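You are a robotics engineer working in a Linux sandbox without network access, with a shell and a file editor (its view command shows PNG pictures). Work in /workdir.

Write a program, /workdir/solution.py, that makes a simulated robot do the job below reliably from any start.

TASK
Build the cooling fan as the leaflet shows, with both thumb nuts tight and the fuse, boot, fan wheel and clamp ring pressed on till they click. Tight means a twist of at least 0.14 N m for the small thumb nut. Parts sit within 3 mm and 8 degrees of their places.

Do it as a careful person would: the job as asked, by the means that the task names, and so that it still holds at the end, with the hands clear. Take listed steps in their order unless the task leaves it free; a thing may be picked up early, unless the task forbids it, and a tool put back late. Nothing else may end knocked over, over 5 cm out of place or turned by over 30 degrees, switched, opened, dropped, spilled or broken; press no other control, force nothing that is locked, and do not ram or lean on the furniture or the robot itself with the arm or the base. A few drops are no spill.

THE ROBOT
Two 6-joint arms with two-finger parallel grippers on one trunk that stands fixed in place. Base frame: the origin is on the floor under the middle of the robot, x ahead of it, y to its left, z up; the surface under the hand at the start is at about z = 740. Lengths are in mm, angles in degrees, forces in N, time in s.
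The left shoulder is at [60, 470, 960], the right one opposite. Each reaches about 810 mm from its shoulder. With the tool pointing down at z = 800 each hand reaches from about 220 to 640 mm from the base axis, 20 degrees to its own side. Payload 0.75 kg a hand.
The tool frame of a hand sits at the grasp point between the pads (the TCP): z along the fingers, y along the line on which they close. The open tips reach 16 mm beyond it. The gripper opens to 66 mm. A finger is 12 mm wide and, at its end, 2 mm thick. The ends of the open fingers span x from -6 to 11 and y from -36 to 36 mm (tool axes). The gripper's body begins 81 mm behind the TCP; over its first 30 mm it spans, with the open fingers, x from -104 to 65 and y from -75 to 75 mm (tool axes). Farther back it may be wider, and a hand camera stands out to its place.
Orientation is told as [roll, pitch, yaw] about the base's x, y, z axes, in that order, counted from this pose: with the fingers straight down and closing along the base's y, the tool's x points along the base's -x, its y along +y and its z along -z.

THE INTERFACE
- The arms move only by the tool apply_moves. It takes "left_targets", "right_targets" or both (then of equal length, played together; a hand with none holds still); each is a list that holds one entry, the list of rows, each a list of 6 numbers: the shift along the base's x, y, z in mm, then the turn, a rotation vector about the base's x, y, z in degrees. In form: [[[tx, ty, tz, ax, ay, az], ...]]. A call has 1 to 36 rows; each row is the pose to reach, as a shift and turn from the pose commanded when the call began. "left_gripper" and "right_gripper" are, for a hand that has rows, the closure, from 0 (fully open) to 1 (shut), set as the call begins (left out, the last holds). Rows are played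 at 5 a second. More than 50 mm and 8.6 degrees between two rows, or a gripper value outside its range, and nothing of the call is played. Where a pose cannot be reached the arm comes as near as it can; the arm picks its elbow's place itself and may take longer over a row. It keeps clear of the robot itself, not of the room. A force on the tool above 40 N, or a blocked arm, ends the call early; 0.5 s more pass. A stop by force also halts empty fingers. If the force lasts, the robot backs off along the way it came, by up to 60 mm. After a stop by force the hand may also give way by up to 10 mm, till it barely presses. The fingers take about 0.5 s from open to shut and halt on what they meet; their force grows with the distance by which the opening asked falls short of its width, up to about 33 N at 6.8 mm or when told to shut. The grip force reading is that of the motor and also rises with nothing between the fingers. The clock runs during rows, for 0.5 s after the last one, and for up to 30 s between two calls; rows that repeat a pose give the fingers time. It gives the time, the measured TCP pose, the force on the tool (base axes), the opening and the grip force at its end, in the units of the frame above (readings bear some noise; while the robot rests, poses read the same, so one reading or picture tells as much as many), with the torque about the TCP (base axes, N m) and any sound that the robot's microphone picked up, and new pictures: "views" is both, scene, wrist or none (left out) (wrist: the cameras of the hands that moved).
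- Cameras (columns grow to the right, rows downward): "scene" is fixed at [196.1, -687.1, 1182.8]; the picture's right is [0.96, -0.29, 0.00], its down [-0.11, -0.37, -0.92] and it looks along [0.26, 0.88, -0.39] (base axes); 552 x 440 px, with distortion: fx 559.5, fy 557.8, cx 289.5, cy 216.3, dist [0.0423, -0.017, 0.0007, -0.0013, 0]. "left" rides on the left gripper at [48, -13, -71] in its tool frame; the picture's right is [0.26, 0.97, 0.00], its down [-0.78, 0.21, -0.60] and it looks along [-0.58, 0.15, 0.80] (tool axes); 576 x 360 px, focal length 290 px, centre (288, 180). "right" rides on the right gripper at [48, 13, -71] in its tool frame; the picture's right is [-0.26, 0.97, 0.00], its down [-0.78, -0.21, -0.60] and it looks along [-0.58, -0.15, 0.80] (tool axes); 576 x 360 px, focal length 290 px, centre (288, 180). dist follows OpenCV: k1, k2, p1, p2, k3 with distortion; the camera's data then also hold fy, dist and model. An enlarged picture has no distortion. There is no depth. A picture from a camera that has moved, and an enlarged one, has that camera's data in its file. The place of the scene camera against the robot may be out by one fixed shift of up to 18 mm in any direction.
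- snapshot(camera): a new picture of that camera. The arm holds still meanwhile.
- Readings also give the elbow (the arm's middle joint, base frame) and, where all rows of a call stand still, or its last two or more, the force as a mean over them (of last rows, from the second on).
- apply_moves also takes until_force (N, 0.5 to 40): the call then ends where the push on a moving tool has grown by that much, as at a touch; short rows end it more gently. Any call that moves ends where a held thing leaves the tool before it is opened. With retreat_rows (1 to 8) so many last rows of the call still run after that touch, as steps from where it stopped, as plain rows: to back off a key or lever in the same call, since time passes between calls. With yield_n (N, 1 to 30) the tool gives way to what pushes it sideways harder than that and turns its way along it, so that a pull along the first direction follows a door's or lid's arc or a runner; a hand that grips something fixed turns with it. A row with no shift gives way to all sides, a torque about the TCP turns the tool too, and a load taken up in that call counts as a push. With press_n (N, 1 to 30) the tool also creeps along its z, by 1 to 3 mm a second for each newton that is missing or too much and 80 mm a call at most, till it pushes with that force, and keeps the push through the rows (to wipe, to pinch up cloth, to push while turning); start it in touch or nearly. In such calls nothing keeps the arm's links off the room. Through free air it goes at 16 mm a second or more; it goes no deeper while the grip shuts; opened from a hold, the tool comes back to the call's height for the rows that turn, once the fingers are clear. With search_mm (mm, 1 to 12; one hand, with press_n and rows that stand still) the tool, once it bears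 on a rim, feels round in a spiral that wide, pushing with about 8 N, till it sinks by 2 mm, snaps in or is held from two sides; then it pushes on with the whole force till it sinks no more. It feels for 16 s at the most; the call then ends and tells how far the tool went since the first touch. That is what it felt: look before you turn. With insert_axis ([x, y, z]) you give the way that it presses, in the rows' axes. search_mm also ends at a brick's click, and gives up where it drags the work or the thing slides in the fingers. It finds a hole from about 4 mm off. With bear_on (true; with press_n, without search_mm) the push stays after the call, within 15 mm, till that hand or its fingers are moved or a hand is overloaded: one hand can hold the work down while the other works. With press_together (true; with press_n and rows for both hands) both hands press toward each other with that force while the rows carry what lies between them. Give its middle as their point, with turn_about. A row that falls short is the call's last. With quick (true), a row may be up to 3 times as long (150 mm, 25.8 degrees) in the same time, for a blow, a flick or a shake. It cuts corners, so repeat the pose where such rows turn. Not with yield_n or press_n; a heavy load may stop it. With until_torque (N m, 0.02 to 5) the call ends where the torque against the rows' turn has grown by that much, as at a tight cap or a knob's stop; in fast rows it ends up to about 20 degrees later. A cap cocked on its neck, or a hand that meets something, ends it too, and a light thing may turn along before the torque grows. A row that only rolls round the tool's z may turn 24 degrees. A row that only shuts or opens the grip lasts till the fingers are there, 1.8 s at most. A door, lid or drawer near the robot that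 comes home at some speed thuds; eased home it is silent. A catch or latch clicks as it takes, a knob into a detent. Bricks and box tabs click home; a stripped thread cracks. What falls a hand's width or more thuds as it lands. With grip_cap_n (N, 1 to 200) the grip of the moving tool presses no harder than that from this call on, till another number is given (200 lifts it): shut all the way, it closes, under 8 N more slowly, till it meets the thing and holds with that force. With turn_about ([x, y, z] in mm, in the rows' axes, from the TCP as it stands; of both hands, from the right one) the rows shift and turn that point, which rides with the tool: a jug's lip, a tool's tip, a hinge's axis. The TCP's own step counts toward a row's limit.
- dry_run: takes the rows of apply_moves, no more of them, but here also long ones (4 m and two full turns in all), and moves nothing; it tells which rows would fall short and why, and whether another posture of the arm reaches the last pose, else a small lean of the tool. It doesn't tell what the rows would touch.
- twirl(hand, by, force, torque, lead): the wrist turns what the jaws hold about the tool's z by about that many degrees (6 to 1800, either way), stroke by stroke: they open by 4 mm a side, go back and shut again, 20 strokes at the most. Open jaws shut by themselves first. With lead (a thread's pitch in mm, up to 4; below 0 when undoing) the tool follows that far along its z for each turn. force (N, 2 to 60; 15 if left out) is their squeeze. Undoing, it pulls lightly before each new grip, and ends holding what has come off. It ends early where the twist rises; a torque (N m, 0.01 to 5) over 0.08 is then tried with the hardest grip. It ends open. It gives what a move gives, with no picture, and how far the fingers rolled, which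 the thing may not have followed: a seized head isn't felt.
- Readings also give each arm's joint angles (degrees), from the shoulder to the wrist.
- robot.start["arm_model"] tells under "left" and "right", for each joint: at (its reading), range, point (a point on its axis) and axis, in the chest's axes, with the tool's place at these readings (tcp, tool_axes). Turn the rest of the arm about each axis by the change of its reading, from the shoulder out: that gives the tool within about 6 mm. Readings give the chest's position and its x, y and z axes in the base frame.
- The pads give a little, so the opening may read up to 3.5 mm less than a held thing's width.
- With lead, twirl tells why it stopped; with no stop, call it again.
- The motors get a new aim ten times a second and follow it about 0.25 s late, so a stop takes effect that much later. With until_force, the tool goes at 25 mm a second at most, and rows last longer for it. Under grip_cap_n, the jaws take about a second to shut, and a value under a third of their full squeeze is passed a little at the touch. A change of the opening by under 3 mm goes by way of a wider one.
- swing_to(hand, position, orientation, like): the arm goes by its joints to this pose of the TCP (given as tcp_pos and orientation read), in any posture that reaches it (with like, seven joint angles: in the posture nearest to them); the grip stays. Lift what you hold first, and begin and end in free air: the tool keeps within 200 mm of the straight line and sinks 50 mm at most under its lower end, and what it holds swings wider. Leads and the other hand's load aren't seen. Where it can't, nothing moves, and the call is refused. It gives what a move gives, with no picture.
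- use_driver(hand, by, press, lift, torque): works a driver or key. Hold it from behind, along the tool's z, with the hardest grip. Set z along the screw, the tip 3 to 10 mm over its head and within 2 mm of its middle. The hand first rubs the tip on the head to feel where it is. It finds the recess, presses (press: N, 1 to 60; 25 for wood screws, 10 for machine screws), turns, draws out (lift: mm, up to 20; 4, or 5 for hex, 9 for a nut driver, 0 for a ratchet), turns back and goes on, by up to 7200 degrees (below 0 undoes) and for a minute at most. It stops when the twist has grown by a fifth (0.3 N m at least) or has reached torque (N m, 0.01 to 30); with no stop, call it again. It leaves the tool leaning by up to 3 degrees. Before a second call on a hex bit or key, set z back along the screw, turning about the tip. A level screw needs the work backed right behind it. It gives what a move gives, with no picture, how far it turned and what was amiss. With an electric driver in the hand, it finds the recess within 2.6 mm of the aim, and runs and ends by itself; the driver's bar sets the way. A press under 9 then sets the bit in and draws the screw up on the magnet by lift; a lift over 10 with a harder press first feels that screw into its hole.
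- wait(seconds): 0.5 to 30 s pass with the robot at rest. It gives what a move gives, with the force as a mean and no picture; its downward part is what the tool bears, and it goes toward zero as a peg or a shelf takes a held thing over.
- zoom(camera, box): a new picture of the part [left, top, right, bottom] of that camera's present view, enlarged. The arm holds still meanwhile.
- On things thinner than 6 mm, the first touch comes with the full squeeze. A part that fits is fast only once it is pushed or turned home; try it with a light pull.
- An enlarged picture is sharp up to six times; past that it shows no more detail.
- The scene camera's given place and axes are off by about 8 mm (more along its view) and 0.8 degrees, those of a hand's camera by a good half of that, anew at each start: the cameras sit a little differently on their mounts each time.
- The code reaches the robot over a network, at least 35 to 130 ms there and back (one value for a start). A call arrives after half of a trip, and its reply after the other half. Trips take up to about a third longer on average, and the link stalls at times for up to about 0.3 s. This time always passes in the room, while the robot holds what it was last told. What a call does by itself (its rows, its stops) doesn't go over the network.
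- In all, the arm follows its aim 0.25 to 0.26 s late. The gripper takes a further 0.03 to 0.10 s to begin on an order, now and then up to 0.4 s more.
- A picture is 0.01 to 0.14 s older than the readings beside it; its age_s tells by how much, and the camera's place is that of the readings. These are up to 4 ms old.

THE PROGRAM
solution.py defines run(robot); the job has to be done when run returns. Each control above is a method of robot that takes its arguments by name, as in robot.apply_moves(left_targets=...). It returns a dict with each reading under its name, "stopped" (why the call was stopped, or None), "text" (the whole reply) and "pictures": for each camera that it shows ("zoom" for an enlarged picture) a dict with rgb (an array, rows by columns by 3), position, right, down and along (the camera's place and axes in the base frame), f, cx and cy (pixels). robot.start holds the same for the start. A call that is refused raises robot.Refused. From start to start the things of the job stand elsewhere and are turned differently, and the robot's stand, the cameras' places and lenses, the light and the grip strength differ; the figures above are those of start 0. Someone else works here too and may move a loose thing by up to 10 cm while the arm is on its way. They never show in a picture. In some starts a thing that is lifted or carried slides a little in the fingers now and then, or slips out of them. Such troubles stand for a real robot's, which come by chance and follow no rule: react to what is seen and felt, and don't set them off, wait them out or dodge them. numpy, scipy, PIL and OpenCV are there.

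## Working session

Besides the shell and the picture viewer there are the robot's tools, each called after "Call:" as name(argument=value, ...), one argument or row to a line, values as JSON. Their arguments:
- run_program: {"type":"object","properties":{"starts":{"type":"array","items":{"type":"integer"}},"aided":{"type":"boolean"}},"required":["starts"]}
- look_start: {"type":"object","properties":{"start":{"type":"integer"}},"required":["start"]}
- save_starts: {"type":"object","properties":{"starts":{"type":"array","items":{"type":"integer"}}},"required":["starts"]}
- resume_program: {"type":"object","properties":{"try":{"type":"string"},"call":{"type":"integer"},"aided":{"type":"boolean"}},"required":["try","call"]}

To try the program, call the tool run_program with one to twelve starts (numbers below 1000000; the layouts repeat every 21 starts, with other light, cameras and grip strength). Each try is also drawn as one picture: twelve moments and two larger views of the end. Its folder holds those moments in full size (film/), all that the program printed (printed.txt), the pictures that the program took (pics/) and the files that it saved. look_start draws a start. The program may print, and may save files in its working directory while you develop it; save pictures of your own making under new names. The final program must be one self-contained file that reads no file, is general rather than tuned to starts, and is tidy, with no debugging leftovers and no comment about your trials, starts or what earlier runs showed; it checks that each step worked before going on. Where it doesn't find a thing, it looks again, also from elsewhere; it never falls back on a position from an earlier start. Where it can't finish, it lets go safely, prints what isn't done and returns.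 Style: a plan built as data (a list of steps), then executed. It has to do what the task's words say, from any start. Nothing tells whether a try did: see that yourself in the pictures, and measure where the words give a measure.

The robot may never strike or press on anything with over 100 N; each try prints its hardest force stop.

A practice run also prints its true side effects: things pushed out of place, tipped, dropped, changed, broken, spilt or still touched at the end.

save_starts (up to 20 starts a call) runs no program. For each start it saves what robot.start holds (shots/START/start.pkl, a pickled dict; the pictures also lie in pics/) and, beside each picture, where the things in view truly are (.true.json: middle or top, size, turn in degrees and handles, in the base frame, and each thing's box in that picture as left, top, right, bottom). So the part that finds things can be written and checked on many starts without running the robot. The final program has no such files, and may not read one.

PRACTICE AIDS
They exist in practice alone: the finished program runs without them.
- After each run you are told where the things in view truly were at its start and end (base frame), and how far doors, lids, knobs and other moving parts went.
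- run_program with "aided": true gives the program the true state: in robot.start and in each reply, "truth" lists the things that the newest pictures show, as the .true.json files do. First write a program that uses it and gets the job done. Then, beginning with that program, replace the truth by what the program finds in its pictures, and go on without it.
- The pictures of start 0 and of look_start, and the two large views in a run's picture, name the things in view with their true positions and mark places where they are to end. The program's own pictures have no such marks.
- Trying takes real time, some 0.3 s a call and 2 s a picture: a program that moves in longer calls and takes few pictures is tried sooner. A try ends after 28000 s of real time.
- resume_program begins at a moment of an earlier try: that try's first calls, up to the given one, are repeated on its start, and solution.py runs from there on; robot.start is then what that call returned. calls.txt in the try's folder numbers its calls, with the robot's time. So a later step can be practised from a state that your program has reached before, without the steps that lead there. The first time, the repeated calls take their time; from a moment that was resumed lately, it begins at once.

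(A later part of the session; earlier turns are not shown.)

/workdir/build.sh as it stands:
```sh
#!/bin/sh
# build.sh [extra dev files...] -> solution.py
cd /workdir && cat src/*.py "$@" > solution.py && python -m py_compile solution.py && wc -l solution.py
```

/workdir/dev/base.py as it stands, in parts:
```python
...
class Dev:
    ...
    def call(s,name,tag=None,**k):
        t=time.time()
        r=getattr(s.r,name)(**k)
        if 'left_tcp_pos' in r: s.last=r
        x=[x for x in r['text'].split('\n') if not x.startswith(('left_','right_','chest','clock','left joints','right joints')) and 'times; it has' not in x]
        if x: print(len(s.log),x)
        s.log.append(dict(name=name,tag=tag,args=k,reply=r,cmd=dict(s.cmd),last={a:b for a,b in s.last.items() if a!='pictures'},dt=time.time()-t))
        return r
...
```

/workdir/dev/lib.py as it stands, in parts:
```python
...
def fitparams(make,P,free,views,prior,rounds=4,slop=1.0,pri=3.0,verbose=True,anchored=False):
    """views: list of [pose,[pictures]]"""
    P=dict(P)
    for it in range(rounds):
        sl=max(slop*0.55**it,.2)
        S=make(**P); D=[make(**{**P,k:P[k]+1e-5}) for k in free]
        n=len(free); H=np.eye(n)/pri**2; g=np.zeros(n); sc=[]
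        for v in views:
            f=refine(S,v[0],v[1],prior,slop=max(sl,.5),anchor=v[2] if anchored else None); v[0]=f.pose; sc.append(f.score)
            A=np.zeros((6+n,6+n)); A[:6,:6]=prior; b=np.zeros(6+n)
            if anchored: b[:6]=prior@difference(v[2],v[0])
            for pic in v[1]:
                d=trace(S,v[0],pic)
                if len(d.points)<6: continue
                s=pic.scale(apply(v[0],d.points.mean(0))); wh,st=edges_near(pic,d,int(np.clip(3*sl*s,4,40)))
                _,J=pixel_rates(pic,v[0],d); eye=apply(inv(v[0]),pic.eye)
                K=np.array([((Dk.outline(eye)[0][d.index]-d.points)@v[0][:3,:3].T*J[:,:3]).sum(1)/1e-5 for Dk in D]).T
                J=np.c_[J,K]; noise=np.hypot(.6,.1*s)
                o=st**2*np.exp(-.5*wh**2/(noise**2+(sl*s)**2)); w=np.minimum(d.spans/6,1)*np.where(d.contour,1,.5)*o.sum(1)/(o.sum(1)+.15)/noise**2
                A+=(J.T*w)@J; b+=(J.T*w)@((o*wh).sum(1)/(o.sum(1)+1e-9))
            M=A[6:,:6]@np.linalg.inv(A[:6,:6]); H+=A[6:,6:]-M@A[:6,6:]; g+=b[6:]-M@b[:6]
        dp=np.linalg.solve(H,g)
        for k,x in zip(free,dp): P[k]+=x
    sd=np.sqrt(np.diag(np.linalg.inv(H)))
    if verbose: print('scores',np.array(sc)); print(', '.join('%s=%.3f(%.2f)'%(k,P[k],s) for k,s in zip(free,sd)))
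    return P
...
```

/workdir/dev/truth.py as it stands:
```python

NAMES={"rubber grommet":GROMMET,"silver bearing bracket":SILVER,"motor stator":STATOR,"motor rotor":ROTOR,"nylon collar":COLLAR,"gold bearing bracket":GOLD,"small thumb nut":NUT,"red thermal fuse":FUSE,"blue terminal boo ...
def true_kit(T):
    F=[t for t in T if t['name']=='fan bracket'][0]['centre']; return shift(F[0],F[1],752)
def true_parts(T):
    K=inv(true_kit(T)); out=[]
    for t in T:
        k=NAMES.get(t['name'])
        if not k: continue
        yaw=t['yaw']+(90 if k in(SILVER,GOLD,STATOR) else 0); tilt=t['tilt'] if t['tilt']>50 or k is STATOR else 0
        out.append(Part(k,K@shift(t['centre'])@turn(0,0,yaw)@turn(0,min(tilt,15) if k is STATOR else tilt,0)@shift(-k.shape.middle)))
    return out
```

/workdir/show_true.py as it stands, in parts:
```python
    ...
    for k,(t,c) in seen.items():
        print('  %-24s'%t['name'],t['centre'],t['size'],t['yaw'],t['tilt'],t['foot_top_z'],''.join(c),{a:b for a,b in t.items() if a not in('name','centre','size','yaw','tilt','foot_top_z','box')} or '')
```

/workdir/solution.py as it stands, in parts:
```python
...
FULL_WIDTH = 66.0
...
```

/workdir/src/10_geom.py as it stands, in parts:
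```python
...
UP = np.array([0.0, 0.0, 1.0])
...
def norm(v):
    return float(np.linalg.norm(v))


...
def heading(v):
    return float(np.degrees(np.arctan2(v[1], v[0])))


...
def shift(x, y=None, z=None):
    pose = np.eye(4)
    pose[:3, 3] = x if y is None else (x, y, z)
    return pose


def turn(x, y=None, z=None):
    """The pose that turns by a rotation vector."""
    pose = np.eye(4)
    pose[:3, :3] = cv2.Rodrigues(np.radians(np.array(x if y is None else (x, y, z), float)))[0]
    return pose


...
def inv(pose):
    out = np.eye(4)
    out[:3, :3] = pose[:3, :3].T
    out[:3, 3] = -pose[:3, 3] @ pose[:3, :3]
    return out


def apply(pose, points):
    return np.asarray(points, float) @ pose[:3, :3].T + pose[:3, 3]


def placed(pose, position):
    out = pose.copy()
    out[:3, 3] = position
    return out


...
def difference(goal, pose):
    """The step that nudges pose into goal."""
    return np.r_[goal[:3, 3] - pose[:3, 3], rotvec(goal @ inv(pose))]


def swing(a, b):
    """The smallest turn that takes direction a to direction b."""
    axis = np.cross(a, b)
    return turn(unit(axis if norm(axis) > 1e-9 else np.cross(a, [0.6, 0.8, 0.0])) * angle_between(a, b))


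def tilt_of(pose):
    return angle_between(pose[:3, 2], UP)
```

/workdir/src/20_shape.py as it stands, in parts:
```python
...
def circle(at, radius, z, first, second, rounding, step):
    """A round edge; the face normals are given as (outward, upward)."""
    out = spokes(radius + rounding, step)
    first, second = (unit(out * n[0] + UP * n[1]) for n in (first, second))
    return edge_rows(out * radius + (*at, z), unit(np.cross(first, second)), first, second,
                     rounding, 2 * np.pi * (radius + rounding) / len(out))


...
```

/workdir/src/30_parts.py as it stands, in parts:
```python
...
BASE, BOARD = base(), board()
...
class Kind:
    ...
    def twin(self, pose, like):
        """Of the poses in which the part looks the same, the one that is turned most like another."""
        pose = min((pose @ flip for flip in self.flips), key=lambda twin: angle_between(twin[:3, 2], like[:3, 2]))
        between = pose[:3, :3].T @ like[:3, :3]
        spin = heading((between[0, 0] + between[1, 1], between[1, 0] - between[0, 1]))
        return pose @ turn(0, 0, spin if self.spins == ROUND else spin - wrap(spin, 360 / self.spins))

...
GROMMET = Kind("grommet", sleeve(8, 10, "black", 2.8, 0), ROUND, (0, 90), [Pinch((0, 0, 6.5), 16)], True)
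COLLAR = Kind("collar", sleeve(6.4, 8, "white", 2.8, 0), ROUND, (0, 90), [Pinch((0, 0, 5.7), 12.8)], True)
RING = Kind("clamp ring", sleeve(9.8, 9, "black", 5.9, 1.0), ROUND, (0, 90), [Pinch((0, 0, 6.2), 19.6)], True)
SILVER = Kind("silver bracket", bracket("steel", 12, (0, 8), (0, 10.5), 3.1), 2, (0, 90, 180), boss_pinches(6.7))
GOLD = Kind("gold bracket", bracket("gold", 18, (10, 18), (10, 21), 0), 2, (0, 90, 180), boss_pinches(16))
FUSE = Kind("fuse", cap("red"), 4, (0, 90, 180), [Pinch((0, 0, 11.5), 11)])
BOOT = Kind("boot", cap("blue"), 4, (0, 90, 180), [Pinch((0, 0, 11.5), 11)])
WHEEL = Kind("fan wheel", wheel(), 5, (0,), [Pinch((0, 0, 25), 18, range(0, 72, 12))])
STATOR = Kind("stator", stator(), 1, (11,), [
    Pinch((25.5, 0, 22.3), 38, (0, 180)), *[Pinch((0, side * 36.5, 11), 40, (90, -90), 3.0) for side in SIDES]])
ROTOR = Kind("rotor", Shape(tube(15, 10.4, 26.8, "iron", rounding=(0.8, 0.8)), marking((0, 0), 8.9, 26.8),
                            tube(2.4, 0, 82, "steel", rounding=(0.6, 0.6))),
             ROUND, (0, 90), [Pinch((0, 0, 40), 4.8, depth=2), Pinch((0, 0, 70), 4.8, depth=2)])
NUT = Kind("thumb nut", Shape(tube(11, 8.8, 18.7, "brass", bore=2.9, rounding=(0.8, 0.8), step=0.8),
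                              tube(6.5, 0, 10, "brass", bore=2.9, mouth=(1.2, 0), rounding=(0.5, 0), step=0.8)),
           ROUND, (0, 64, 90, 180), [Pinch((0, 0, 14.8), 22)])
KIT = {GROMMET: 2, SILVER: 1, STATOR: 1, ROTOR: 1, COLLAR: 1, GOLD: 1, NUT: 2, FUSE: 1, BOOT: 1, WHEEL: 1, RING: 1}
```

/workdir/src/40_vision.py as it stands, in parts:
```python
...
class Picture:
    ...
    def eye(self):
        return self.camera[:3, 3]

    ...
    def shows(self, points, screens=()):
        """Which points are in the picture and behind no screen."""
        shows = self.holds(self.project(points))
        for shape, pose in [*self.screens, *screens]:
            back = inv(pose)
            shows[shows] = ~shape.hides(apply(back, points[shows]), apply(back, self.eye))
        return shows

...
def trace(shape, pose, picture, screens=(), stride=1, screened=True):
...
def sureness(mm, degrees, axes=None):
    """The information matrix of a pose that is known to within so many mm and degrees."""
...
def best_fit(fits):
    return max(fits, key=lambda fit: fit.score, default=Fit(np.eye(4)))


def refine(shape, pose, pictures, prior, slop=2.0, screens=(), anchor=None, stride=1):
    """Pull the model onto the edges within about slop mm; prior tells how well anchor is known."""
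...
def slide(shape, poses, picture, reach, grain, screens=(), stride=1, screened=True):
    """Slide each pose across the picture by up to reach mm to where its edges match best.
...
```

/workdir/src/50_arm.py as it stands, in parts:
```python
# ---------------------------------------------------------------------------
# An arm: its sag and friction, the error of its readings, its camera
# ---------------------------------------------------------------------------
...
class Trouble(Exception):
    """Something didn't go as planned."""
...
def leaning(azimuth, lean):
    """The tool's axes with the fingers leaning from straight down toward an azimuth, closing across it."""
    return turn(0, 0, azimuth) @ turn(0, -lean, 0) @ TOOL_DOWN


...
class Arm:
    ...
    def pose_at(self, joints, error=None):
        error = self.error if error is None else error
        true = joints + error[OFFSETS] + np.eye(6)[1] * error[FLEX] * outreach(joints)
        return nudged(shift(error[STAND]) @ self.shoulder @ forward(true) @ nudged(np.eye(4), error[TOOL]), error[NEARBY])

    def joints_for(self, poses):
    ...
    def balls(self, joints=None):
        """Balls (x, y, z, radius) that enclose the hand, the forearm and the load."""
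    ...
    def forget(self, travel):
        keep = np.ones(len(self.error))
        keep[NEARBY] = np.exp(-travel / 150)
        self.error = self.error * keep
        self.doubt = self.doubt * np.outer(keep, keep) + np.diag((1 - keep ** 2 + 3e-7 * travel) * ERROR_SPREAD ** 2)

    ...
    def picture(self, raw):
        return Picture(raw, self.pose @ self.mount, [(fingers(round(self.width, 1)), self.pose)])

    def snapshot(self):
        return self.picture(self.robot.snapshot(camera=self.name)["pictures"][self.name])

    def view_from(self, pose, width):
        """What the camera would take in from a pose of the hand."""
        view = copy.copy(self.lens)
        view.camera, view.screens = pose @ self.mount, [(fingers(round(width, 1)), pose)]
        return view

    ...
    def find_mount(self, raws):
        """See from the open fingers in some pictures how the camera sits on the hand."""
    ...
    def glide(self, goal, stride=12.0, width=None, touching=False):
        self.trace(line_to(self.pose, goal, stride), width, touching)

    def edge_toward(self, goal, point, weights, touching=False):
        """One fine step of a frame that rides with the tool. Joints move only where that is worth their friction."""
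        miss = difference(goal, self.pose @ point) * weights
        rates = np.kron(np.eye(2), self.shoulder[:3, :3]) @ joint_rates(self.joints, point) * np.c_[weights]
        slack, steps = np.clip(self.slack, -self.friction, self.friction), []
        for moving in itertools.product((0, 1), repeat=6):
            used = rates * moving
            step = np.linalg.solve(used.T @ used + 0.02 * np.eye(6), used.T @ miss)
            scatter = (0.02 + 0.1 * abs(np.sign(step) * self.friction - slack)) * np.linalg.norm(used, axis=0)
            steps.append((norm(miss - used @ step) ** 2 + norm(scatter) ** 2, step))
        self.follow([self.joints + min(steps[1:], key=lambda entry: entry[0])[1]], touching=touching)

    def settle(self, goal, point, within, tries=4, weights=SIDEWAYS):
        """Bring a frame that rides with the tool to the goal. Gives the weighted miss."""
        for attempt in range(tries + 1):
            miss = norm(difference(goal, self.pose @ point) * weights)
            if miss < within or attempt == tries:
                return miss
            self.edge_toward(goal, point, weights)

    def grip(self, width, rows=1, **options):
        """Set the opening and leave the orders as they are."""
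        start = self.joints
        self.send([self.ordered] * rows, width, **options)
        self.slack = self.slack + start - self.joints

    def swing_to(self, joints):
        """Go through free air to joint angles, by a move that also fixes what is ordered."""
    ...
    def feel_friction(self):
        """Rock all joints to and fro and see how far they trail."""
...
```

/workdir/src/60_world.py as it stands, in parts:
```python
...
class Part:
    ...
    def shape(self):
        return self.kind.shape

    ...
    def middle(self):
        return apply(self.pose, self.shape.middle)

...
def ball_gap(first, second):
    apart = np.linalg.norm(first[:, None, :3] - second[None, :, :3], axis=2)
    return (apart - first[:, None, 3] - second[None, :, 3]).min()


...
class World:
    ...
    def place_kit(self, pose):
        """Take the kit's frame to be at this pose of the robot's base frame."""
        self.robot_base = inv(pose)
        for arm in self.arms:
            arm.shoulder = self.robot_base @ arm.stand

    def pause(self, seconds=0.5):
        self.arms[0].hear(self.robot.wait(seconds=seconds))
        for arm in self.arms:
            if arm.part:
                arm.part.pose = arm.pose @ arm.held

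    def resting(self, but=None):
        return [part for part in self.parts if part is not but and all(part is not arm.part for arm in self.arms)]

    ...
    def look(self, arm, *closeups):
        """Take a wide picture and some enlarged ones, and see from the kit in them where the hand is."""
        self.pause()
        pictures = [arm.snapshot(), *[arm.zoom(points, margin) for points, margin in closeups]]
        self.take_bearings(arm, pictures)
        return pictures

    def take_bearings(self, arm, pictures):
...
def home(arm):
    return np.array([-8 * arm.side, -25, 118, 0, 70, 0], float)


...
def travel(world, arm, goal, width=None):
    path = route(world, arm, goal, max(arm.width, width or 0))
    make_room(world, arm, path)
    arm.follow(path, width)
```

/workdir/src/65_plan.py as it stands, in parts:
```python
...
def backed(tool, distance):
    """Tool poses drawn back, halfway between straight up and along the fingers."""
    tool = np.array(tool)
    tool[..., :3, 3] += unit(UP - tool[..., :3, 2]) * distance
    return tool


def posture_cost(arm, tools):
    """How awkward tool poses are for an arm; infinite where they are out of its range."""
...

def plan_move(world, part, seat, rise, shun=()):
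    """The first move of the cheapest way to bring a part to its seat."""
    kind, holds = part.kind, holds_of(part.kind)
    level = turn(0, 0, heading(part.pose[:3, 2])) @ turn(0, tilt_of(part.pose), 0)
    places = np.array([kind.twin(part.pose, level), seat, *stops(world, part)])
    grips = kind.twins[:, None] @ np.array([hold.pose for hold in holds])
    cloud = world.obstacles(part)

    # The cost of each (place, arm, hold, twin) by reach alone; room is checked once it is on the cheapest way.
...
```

```bash
cd /workdir; cat > src/80_skills.py <<'EOF'

# ---------------------------------------------------------------------------
# Taking a part
# ---------------------------------------------------------------------------

def refit(world, viewer, part, pictures, reach, prior):
    """Fit a part to pictures, starting from where it should be; the first picture is searched that far."""
    screens = world.screens(viewer, part)[1:]
    starts = [part.pose, *[pose for _, pose in slide(part.shape, [part.pose], pictures[0], reach, 0.7, screens)]]
    fits = [refine(part.shape, pose, pictures, prior, slop, screens) for pose in starts for slop in (1.2, 3.0)]
    return refine(part.shape, best_fit(fits).pose, pictures, prior, 0.8, screens, part.pose)


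def inspect(world, arm, part, reach):
    _, closeup = world.look(arm, (part.cloud, reach))
    fit = refit(world, arm, part, [closeup], reach, sureness((8, 8, 2.5), (4, 4, 10)))
    if fit.score < 0.3:
        raise Trouble(f"the {part.kind.name} isn't where it was")
    part.pose = fit.pose


def pick(world, part, move):
    arm = move.arm

    def tool():
        return part.kind.twin(part.pose, move.start) @ move.hold.pose

    travel(world, arm, arm.joints_for(backed(tool(), HOVER)), FULL_WIDTH)
    inspect(world, arm, part, 14)
    arm.glide(backed(tool(), 18), width=move.opening)
    inspect(world, arm, part, 5)
    arm.glide(backed(tool(), 6), 5)
    arm.glide(tool(), 3)
    arm.settle(tool() @ PADS, PADS, 0.9, weights=np.array([1, 1, 0.7, 0.25, 0.25, 0.2]))
    arm.grip(0, 4)
    if abs(arm.width - move.hold.pinch.width + 1) > 3.5:
        raise Trouble(f"the fingers missed the {part.kind.name}")
    arm.part, arm.held = part, inv(arm.pose) @ part.kind.twin(part.pose, move.start)
    arm.held = shift(0, -apply(arm.held, move.hold.pinch.point)[1], 0) @ arm.held
    arm.glide(shift(0, 0, 45) @ arm.pose, 8)
    _, closeup = world.look(arm, (apply(arm.pose @ arm.held, part.shape.cloud), 6))
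    part.pose = arm.pose @ arm.held
    fit = refit(world, arm, part, [closeup], 4, sureness((2, 1, 1), (2, 6, 2), arm.pose))
    arm.held = inv(arm.pose) @ fit.pose


# ---------------------------------------------------------------------------
# Setting a part on its seat, watched from the side by the other hand
# ---------------------------------------------------------------------------

def aimed(arm, focus, azimuth, slope, distance):
    """The tool pose from which the camera looks at a point."""
    along = apply(turn(0, 0, azimuth) @ turn(0, slope, 0), (1, 0, 0))
    tool = leaning(azimuth, 54 - slope)
    tool = swing((tool @ arm.mount)[:3, 2], along) @ tool
    return placed(tool @ arm.mount, focus - distance * along) @ inv(arm.mount)


def post_watcher(world, arm, tools, points):
    """Put the other hand where it sees some points from the side while this one works through the tool poses."""
    watcher, focus = arm.other, points.mean(0)
    busy = np.vstack([arm.balls(joints) for joints in arm.joints_for(tools)])
    screens = [(arm.shape(), tools[0]), *[(part.shape, part.pose) for part in world.resting() if part.fitted]]
    own_view = heading(focus - (tools[0] @ arm.mount)[:3, 3])

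    def cost(tool):
        view, awkward = watcher.view_from(tool, FULL_WIDTH), posture_cost(watcher, tool)
        if np.isinf(awkward) or ball_gap(watcher.balls(watcher.joints_for(tool)), busy) < 22 or tool[2, 3] < 110:
            return np.inf
        in_line = np.cos(np.radians(heading(focus - view.eye) - own_view))
        return awkward / 3 + 8 * in_line ** 2 + norm(focus - view.eye) / 60 + 8 * (1 - view.shows(points, screens).mean())

    facing = heading(focus - watcher.shoulder[:3, 3])
    best = min((aimed(watcher, focus, facing + swerve, slope, distance) for swerve in range(-75, 76, 15)
                for slope in (18, 28) for distance in (210, 260, 320)), key=cost)
    if cost(watcher.pose) > cost(best) + 1.2:
        travel(world, watcher, watcher.joints_for(best), FULL_WIDTH)


def measure_load(world, arm):
    """See from both sides how the part sits in the hand."""
    part, cloud = arm.part, apply(arm.pose @ arm.held, arm.part.shape.cloud)
    pictures = [world.look(viewer, (np.vstack([cloud, cloud - 15 * UP]), 6))[1] for viewer in (arm.other, arm)]
    pictures[0].screens.append((arm.shape(), arm.pose))
    part.pose = arm.pose @ arm.held
    fit = refit(world, arm, part, pictures, 3, sureness(2, (2, 5, 2), arm.pose))
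    arm.held = inv(arm.pose) @ fit.pose
    return fit


def lower(arm, goal, stride, press):
    """Lower the held part to a pose. Gives how far above it the part was stopped."""
    lead = 0.0
    while True:
        height = (arm.pose @ arm.held)[2, 3] - goal[2, 3]
        if height < 0.4 or lead > press:
            return height
        step = min(stride, height) + lead
        arm.edge_toward(shift(0, 0, height - step) @ goal, arm.held, np.array([1, 1, 0.6, 0.3, 0.3, 0.3]), touching=True)
        sunk = height - (arm.pose @ arm.held)[2, 3] + goal[2, 3]
        lead = lead + 2.5 if sunk < 0.3 * min(stride, height) else 0.0


def seat_part(world, part, move, rise):
    arm, seat = move.arm, move.end

    def above(height):
        return shift(0, 0, height) @ (part.kind.twin(seat, arm.pose @ arm.held))

    tools = [shift(0, 0, height) @ seat @ inv(arm.held) for height in (rise + 5, rise + 20, 0)]
    travel(world, arm, arm.joints_for(tools[1]))
    post_watcher(world, arm, tools, apply(tools[0] @ arm.held, part.shape.cloud[::8]))
    measure_load(world, arm)
    arm.glide(above(rise + 7) @ inv(arm.held), 4)
    measure_load(world, arm)
    lower(arm, above(rise + 2), 2.5, 5)
    arm.settle(above(rise + 1.5), arm.held, 0.45)
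    left = lower(arm, above(max(rise - 8, 0)), 2.0, 8)
    measure_load(world, arm)
    if left > 2:
        raise Trouble(f"the {part.kind.name} didn't go on")
    left = lower(arm, above(0), 5.0, 15)
    measure_load(world, arm)
    release(world, arm)
    part.fitted = True


def release(world, arm):
    arm.part.pose, arm.part = arm.pose @ arm.held, None
    arm.grip(arm.width + 7, 2)
    arm.glide(backed(arm.pose, HOVER), 8)

EOF
cat > dev/harness.py <<'EOF'

# ======== dev harness ========
import pickle,os,time,glob,traceback
np.set_printoptions(precision=2,suppress=True,linewidth=200)
_LOG=open('log.txt','w'); _S=dict(n=0,clock=0,img=0,t0=time.time(),world=None,truth=[])
def log(*a): print('[%d %.0f %.0f]'%(_S['n'],_S['clock'],time.time()-_S['t0']),*a,file=_LOG,flush=True)
class Proxy:
    def __init__(s,r): s._r=r; s.start=r.start; s.Refused=r.Refused
    def __getattr__(s,k):
        f=getattr(s._r,k)
        def g(**kw):
            _S['n']+=1; r=f(**kw); _S['clock']=r.get('clock',_S['clock'])
            if r.get('truth'): _S['truth']=r['truth']
            if k not in('zoom','snapshot'):
                extra=[l for l in r['text'].split('\n') if not l.startswith(('clock','left_','right_','chest','left joints','right joints'))]
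                if extra: log('   TEXT',k,extra)
            return r
        return g
def overlay(pic,items):
    im=(255*(pic.rgb/255.)**.7).astype(np.uint8)
    for sh,pose,col,scr in items:
        for p in trace(sh,pose,pic,scr).pixels: cv2.circle(im,(int(p[0]*16),int(p[1]*16)),12,col,-1,cv2.LINE_AA,4)
    return im
def keep(tag,ims):
    os.makedirs('o',exist_ok=True); _S['img']+=1
    cv2.imwrite('o/%03d_%s.jpg'%(_S['img'],tag.replace(' ','_')),np.hstack(ims)[...,::-1],[1,90]); return 'o%03d'%_S['img']
def wrapf(owner,name):
    def deco(w):
        f=owner[name] if isinstance(owner,dict) else getattr(owner,name)
        g=lambda *a,**k: w(f,*a,**k)
        owner.__setitem__(name,g) if isinstance(owner,dict) else setattr(owner,name,g)
    return deco
def ps(T): return '%s tilt %s yaw %.1f'%(T[:3,3],np.degrees(T[:2,2]).round(1),heading(T[:3,0]))
def slim(p):
    q=copy.copy(p); q.smooth=None; q.fields={}; q.screens=[]; d=dict(q.__dict__); return d
G=globals()
@wrapf(G,'refit')
def _(f,world,viewer,part,pictures,reach,prior):
    b=part.pose; r=f(world,viewer,part,pictures,reach,prior); scr=world.screens(viewer,part)[1:]
    o=keep(part.kind.name,[overlay(p,[(part.shape,r.pose,(255,0,255),scr),(BASE,np.eye(4),(0,255,255),world.screens(viewer)[1:])]) for p in pictures])
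    pickle.dump(dict(pics=[slim(p) for p in pictures],before=b,after=r.pose,state=state_of(world),part=world.parts.index(part)),open('o/%s.pkl'%o[1:],'wb'))
    log(' refit',o,part.kind.name,'score %.2f share %.2f'%(r.score,r.share),ps(r.pose),'moved',difference(r.pose,b)); return r
@wrapf(World,'take_bearings')
def _(f,world,arm,pictures):
    b=arm.pose; r=f(world,arm,pictures); log('  bearings',arm.name,r and '%.2f'%r.score,difference(arm.pose,b)); return r
@wrapf(Arm,'edge_toward')
def _(f,arm,goal,point,weights,touching=False):
    b=difference(arm.pose@point,goal); f(arm,goal,point,weights,touching); log('    edge z %.1f'%(arm.pose@point)[2,3],b[:3],'->',difference(arm.pose@point,goal),'F',arm.force,'w',arm.width)
@wrapf(Arm,'glide')
def _(f,arm,goal,*a,**k):
    f(arm,goal,*a,**k); log('    glide',goal[:3,3],'miss',difference(arm.pose,goal))
@wrapf(Arm,'grip')
def _(f,arm,width,*a,**k):
    b=arm.pose; f(arm,width,*a,**k); log('  grip %.1f ->'%width,arm.width,arm.reply[arm.name+'_grasp_force'],'moved',difference(arm.pose,b))
@wrapf(G,'travel')
def _(f,world,arm,goal,*a,**k):
    f(world,arm,goal,*a,**k); log('  travel',arm.name,goal.round(),'miss',difference(arm.pose,arm.pose_at(goal)))
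@wrapf(G,'plan_move')
def _(f,world,part,*a,**k):
    m=f(world,part,*a,**k); p,q=m.start@m.hold.pose,m.end@m.hold.pose
    log('PLAN',part.kind.name,part.middle.round(),m.arm.name,m.hold.pinch.point,'az %d lean %d'%(heading(p[:3,2]),180-tilt_of(p)),'->',m.end[:3,3].round(),'az %d lean %d'%(heading(q[:3,2]),180-tilt_of(q)),m.arm.joints_for(q).round()); return m
def state_of(w):
    return dict(base=w.robot_base,parts=[(p.kind.name,{k:v for k,v in p.__dict__.items() if k!='kind'}) for p in w.parts],
      arms=[({k:v for k,v in a.__dict__.items() if k not in('robot','other','part','lens','reply')},w.parts.index(a.part) if a.part else None) for a in w.arms])
def ckey(r): return '/workdir/ckpt/%s_%s_%s.pkl'%(r['clock'],'_'.join(map(str,r['left_tcp_pos'])),'_'.join(map(str,r['right_tcp_pos'])))
def checkpoint(w,tag,extra=None):
    w.pause(); os.makedirs('/workdir/ckpt',exist_ok=True); pickle.dump((state_of(w),tag,extra),open(ckey(w.arms[0].reply),'wb')); log('CHECKPOINT',tag,'call',_S['n']+_S.get('n0',0))
    pickle.dump(_S['n']+_S.get('n0',0),open(ckey(w.arms[0].reply)+'.n','wb'))
def restore(w):
    st,tag,extra=pickle.load(open(ckey(w.robot.start),'rb')); K={k.name:k for k in KIT}; _S['n0']=pickle.load(open(ckey(w.robot.start)+'.n','rb'))
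    w.robot_base=st['base']; w.parts=[Part(K[n],**d) for n,d in st['parts']]
    for a,(d,i) in zip(w.arms,st['arms']): a.__dict__.update(d); a.part=None if i is None else w.parts[i]
    return tag,extra
def logtruth(kind):
    for t in _S['truth']:
        if NAMES.get(t['name']) is kind: log('  TRUTH',t['name'],np.array(t['centre'])+_S['world'].robot_base[:3,3],t['yaw'],t['tilt'],np.array(t['foot_top_z'])-752)
def dev_start(robot):
    robot=Proxy(robot); w=_S['world']=World(robot)
    if robot.start['clock']>0: return (w,*restore(w))
    T=robot.start['truth']; w.place_kit(true_kit(T)); w.parts=true_parts(T)
    for a in w.arms: a.swing_to(home(a))
    for a in w.arms:
        raws=[robot.start['pictures'][a.name]]; views=[]
        for az,sl,d in ((-15,50,330),(20,35,260),(0,25,220)):
            travel(w,a,a.joints_for(aimed(a,np.array([0,0,60.]),heading(-a.shoulder[:3,3])+az*a.side,sl,d))); w.pause()
            raws.append(robot.snapshot(camera=a.name)['pictures'][a.name]); views.append(a.joints)
        a.find_mount(raws); now=a.joints
        for raw,a.joints in zip(raws[1:],views): a.forget(150); w.take_bearings(a,[a.picture(raw)])
        a.joints=now; a.feel_friction(); log('friction',a.friction)
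    checkpoint(w,0); return w,0,None
EOF
cat > dev/x1.py <<'EOF'

SEATS=[(GROMMET,(-12,32,18),67),(GROMMET,(-12,-32,18),67),(SILVER,(-12,0,28),57),(STATOR,(-12,0,40),45),(ROTOR,(-12,0,29.5),30),(COLLAR,(-12,0,56.4),55),(GOLD,(-12,0,56),46),(NUT,(-12,32,74),11),(NUT,(-12,-32,74),11),(FUSE,(26,11,64),7),(BOOT,(26,-11,64),7),(WHEEL,(-12,0,95),18),(RING,(-12,0,125),11)]
LAST=3
def run(robot):
    w,first,extra=dev_start(robot)
    try:
      for i in range(first,LAST):
        k,at,rise=SEATS[i]; p=[p for p in w.parts if p.kind is k and not p.fitted][0]
        m=plan_move(w,p,shift(at),rise); pick(w,p,m); logtruth(k)
        seat_part(w,p,m,rise)
        pics=[w.look(a,(p.cloud,15))[1] for a in (m.arm.other,m.arm)]; p.pose=refit(w,m.arm,p,pics,5,sureness(3,3)).pose; logtruth(k)
        checkpoint(w,i+1)
    except Exception: log(traceback.format_exc()); print(traceback.format_exc())
EOF
./build.sh dev/truth.py dev/harness.py dev/x1.py
```

```text
1549 solution.py
```

Call:
run_program(
  starts=[0],
  aided=true,
)

```text
start 0: the program ran to its end; ended at 241 s after 216 calls; force stops 1, the hardest at 40 N; side effects: fan lower is still touched; picture: runs/013_start0/film.png
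truly, at the start (base frame, mm): rubber grommet middle [341.0, 375.0, 745.0], turned -12.0 degrees; rubber grommet middle [273.0, 372.0, 745.0], turned -56.0 degrees; silver bearing bracket middle [404.0, 267.0, 758.0], turned -134.0 degrees; motor stator middle [570.0, 418.0, 765.0], turned -119.0 degrees; motor rotor middle [619.0, 202.0, 793.0], turned 175.0 degrees; nylon collar middle [487.0, 434.0, 744.0], turned 128.0 degrees; gold bearing bracket middle [406.0, 97.0, 762.0], turned 75.0 degrees; small thumb nut middle [326.0, -149.0, 749.0], turned -47.0 degrees; small thumb nut middle [587.0, -55.0, 761.0], turned -121.0 degrees; red thermal fuse middle [404.0, -228.0, 748.0], turned -15.0 degrees; blue terminal boot middle [613.0, 32.0, 760.0], turned 100.0 degrees; fan wheel middle [511.0, -193.0, 761.0], turned -176.0 degrees; clamp ring middle [300.0, -5.0, 744.0], turned 11.0 degrees; fan bracket middle [512.0, 110.0, 794.0], turned -90.0 degrees; fan job board middle [505.0, 110.0, 752.0], turned -90.0 degrees; fan leaflet middle [753.0, 138.0, 873.0], turned -90.0 degrees
truly, at the end (base frame, mm): rubber grommet middle [501.0, 142.0, 775.0], turned -30.0 degrees; rubber grommet middle [501.0, 78.0, 775.0], turned 60.0 degrees; silver bearing bracket middle [406.0, 265.0, 758.0], turned -134.0 degrees; motor stator middle [570.0, 418.0, 765.0], turned -119.0 degrees; motor rotor middle [619.0, 202.0, 793.0], turned 175.0 degrees; nylon collar middle [487.0, 434.0, 744.0], turned 128.0 degrees; gold bearing bracket middle [406.0, 97.0, 762.0], turned 75.0 degrees; small thumb nut middle [326.0, -149.0, 749.0], turned -47.0 degrees; small thumb nut middle [587.0, -55.0, 761.0], turned -121.0 degrees; red thermal fuse middle [404.0, -228.0, 748.0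], turned -15.0 degrees; blue terminal boot middle [613.0, 32.0, 760.0], turned 100.0 degrees; fan wheel middle [511.0, -193.0, 761.0], turned -176.0 degrees; clamp ring middle [300.0, -5.0, 744.0], turned 11.0 degrees; fan job board middle [505.0, 110.0, 752.0], turned -90.0 degrees; fan bracket middle [512.0, 110.0, 794.0], turned -90.0 degrees; fan leaflet middle [753.0, 138.0, 873.0], turned -90.0 degrees
Traceback (most recent call last):
  File "solution.py", line 1545, in run
    m=plan_move(w,p,shift(at),rise); pick(w,p,m); logtruth(k)
                                     ~~~~^^^^^^^
  File "solution.py", line 1337, in pick
    arm.grip(0, 4)
    ~~~~~~~~^^^^^^
  File "solution.py", line 1476, in <lambda>
    g=lambda *a,**k: w(f,*a,**k)
                     ~^^^^^^^^^^
  File "solution.py", line 1500, in _
    b=arm.pose; f(arm,width,*a,**k); log('  grip %.1f ->'%width,arm.width,arm.reply[arm.name+'_grasp_force'],'moved',difference(arm.pose,b))
                ~^^^^^^^^^^^^^^^^^^
  File "solution.py", line 943, in grip
    self.send([self.ordered] * rows, width, **options)
    ~~~~~~~~~^^^^^^^^^^^^^^^^^^^^^^^^^^^^^^^^^^^^^^^^^
  File "solution.py", line 898, in send
    raise Trouble(f"the {self.name} arm was stopped: {self.reply['stopped'] or 'out of reach'}")
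<run_path>.Trouble: the left arm was stopped: stopped in row 1 (left hand): the force on the tool passed its limit at 40 N (the readings are from after the stop); the commanded pose is now the measured one
```

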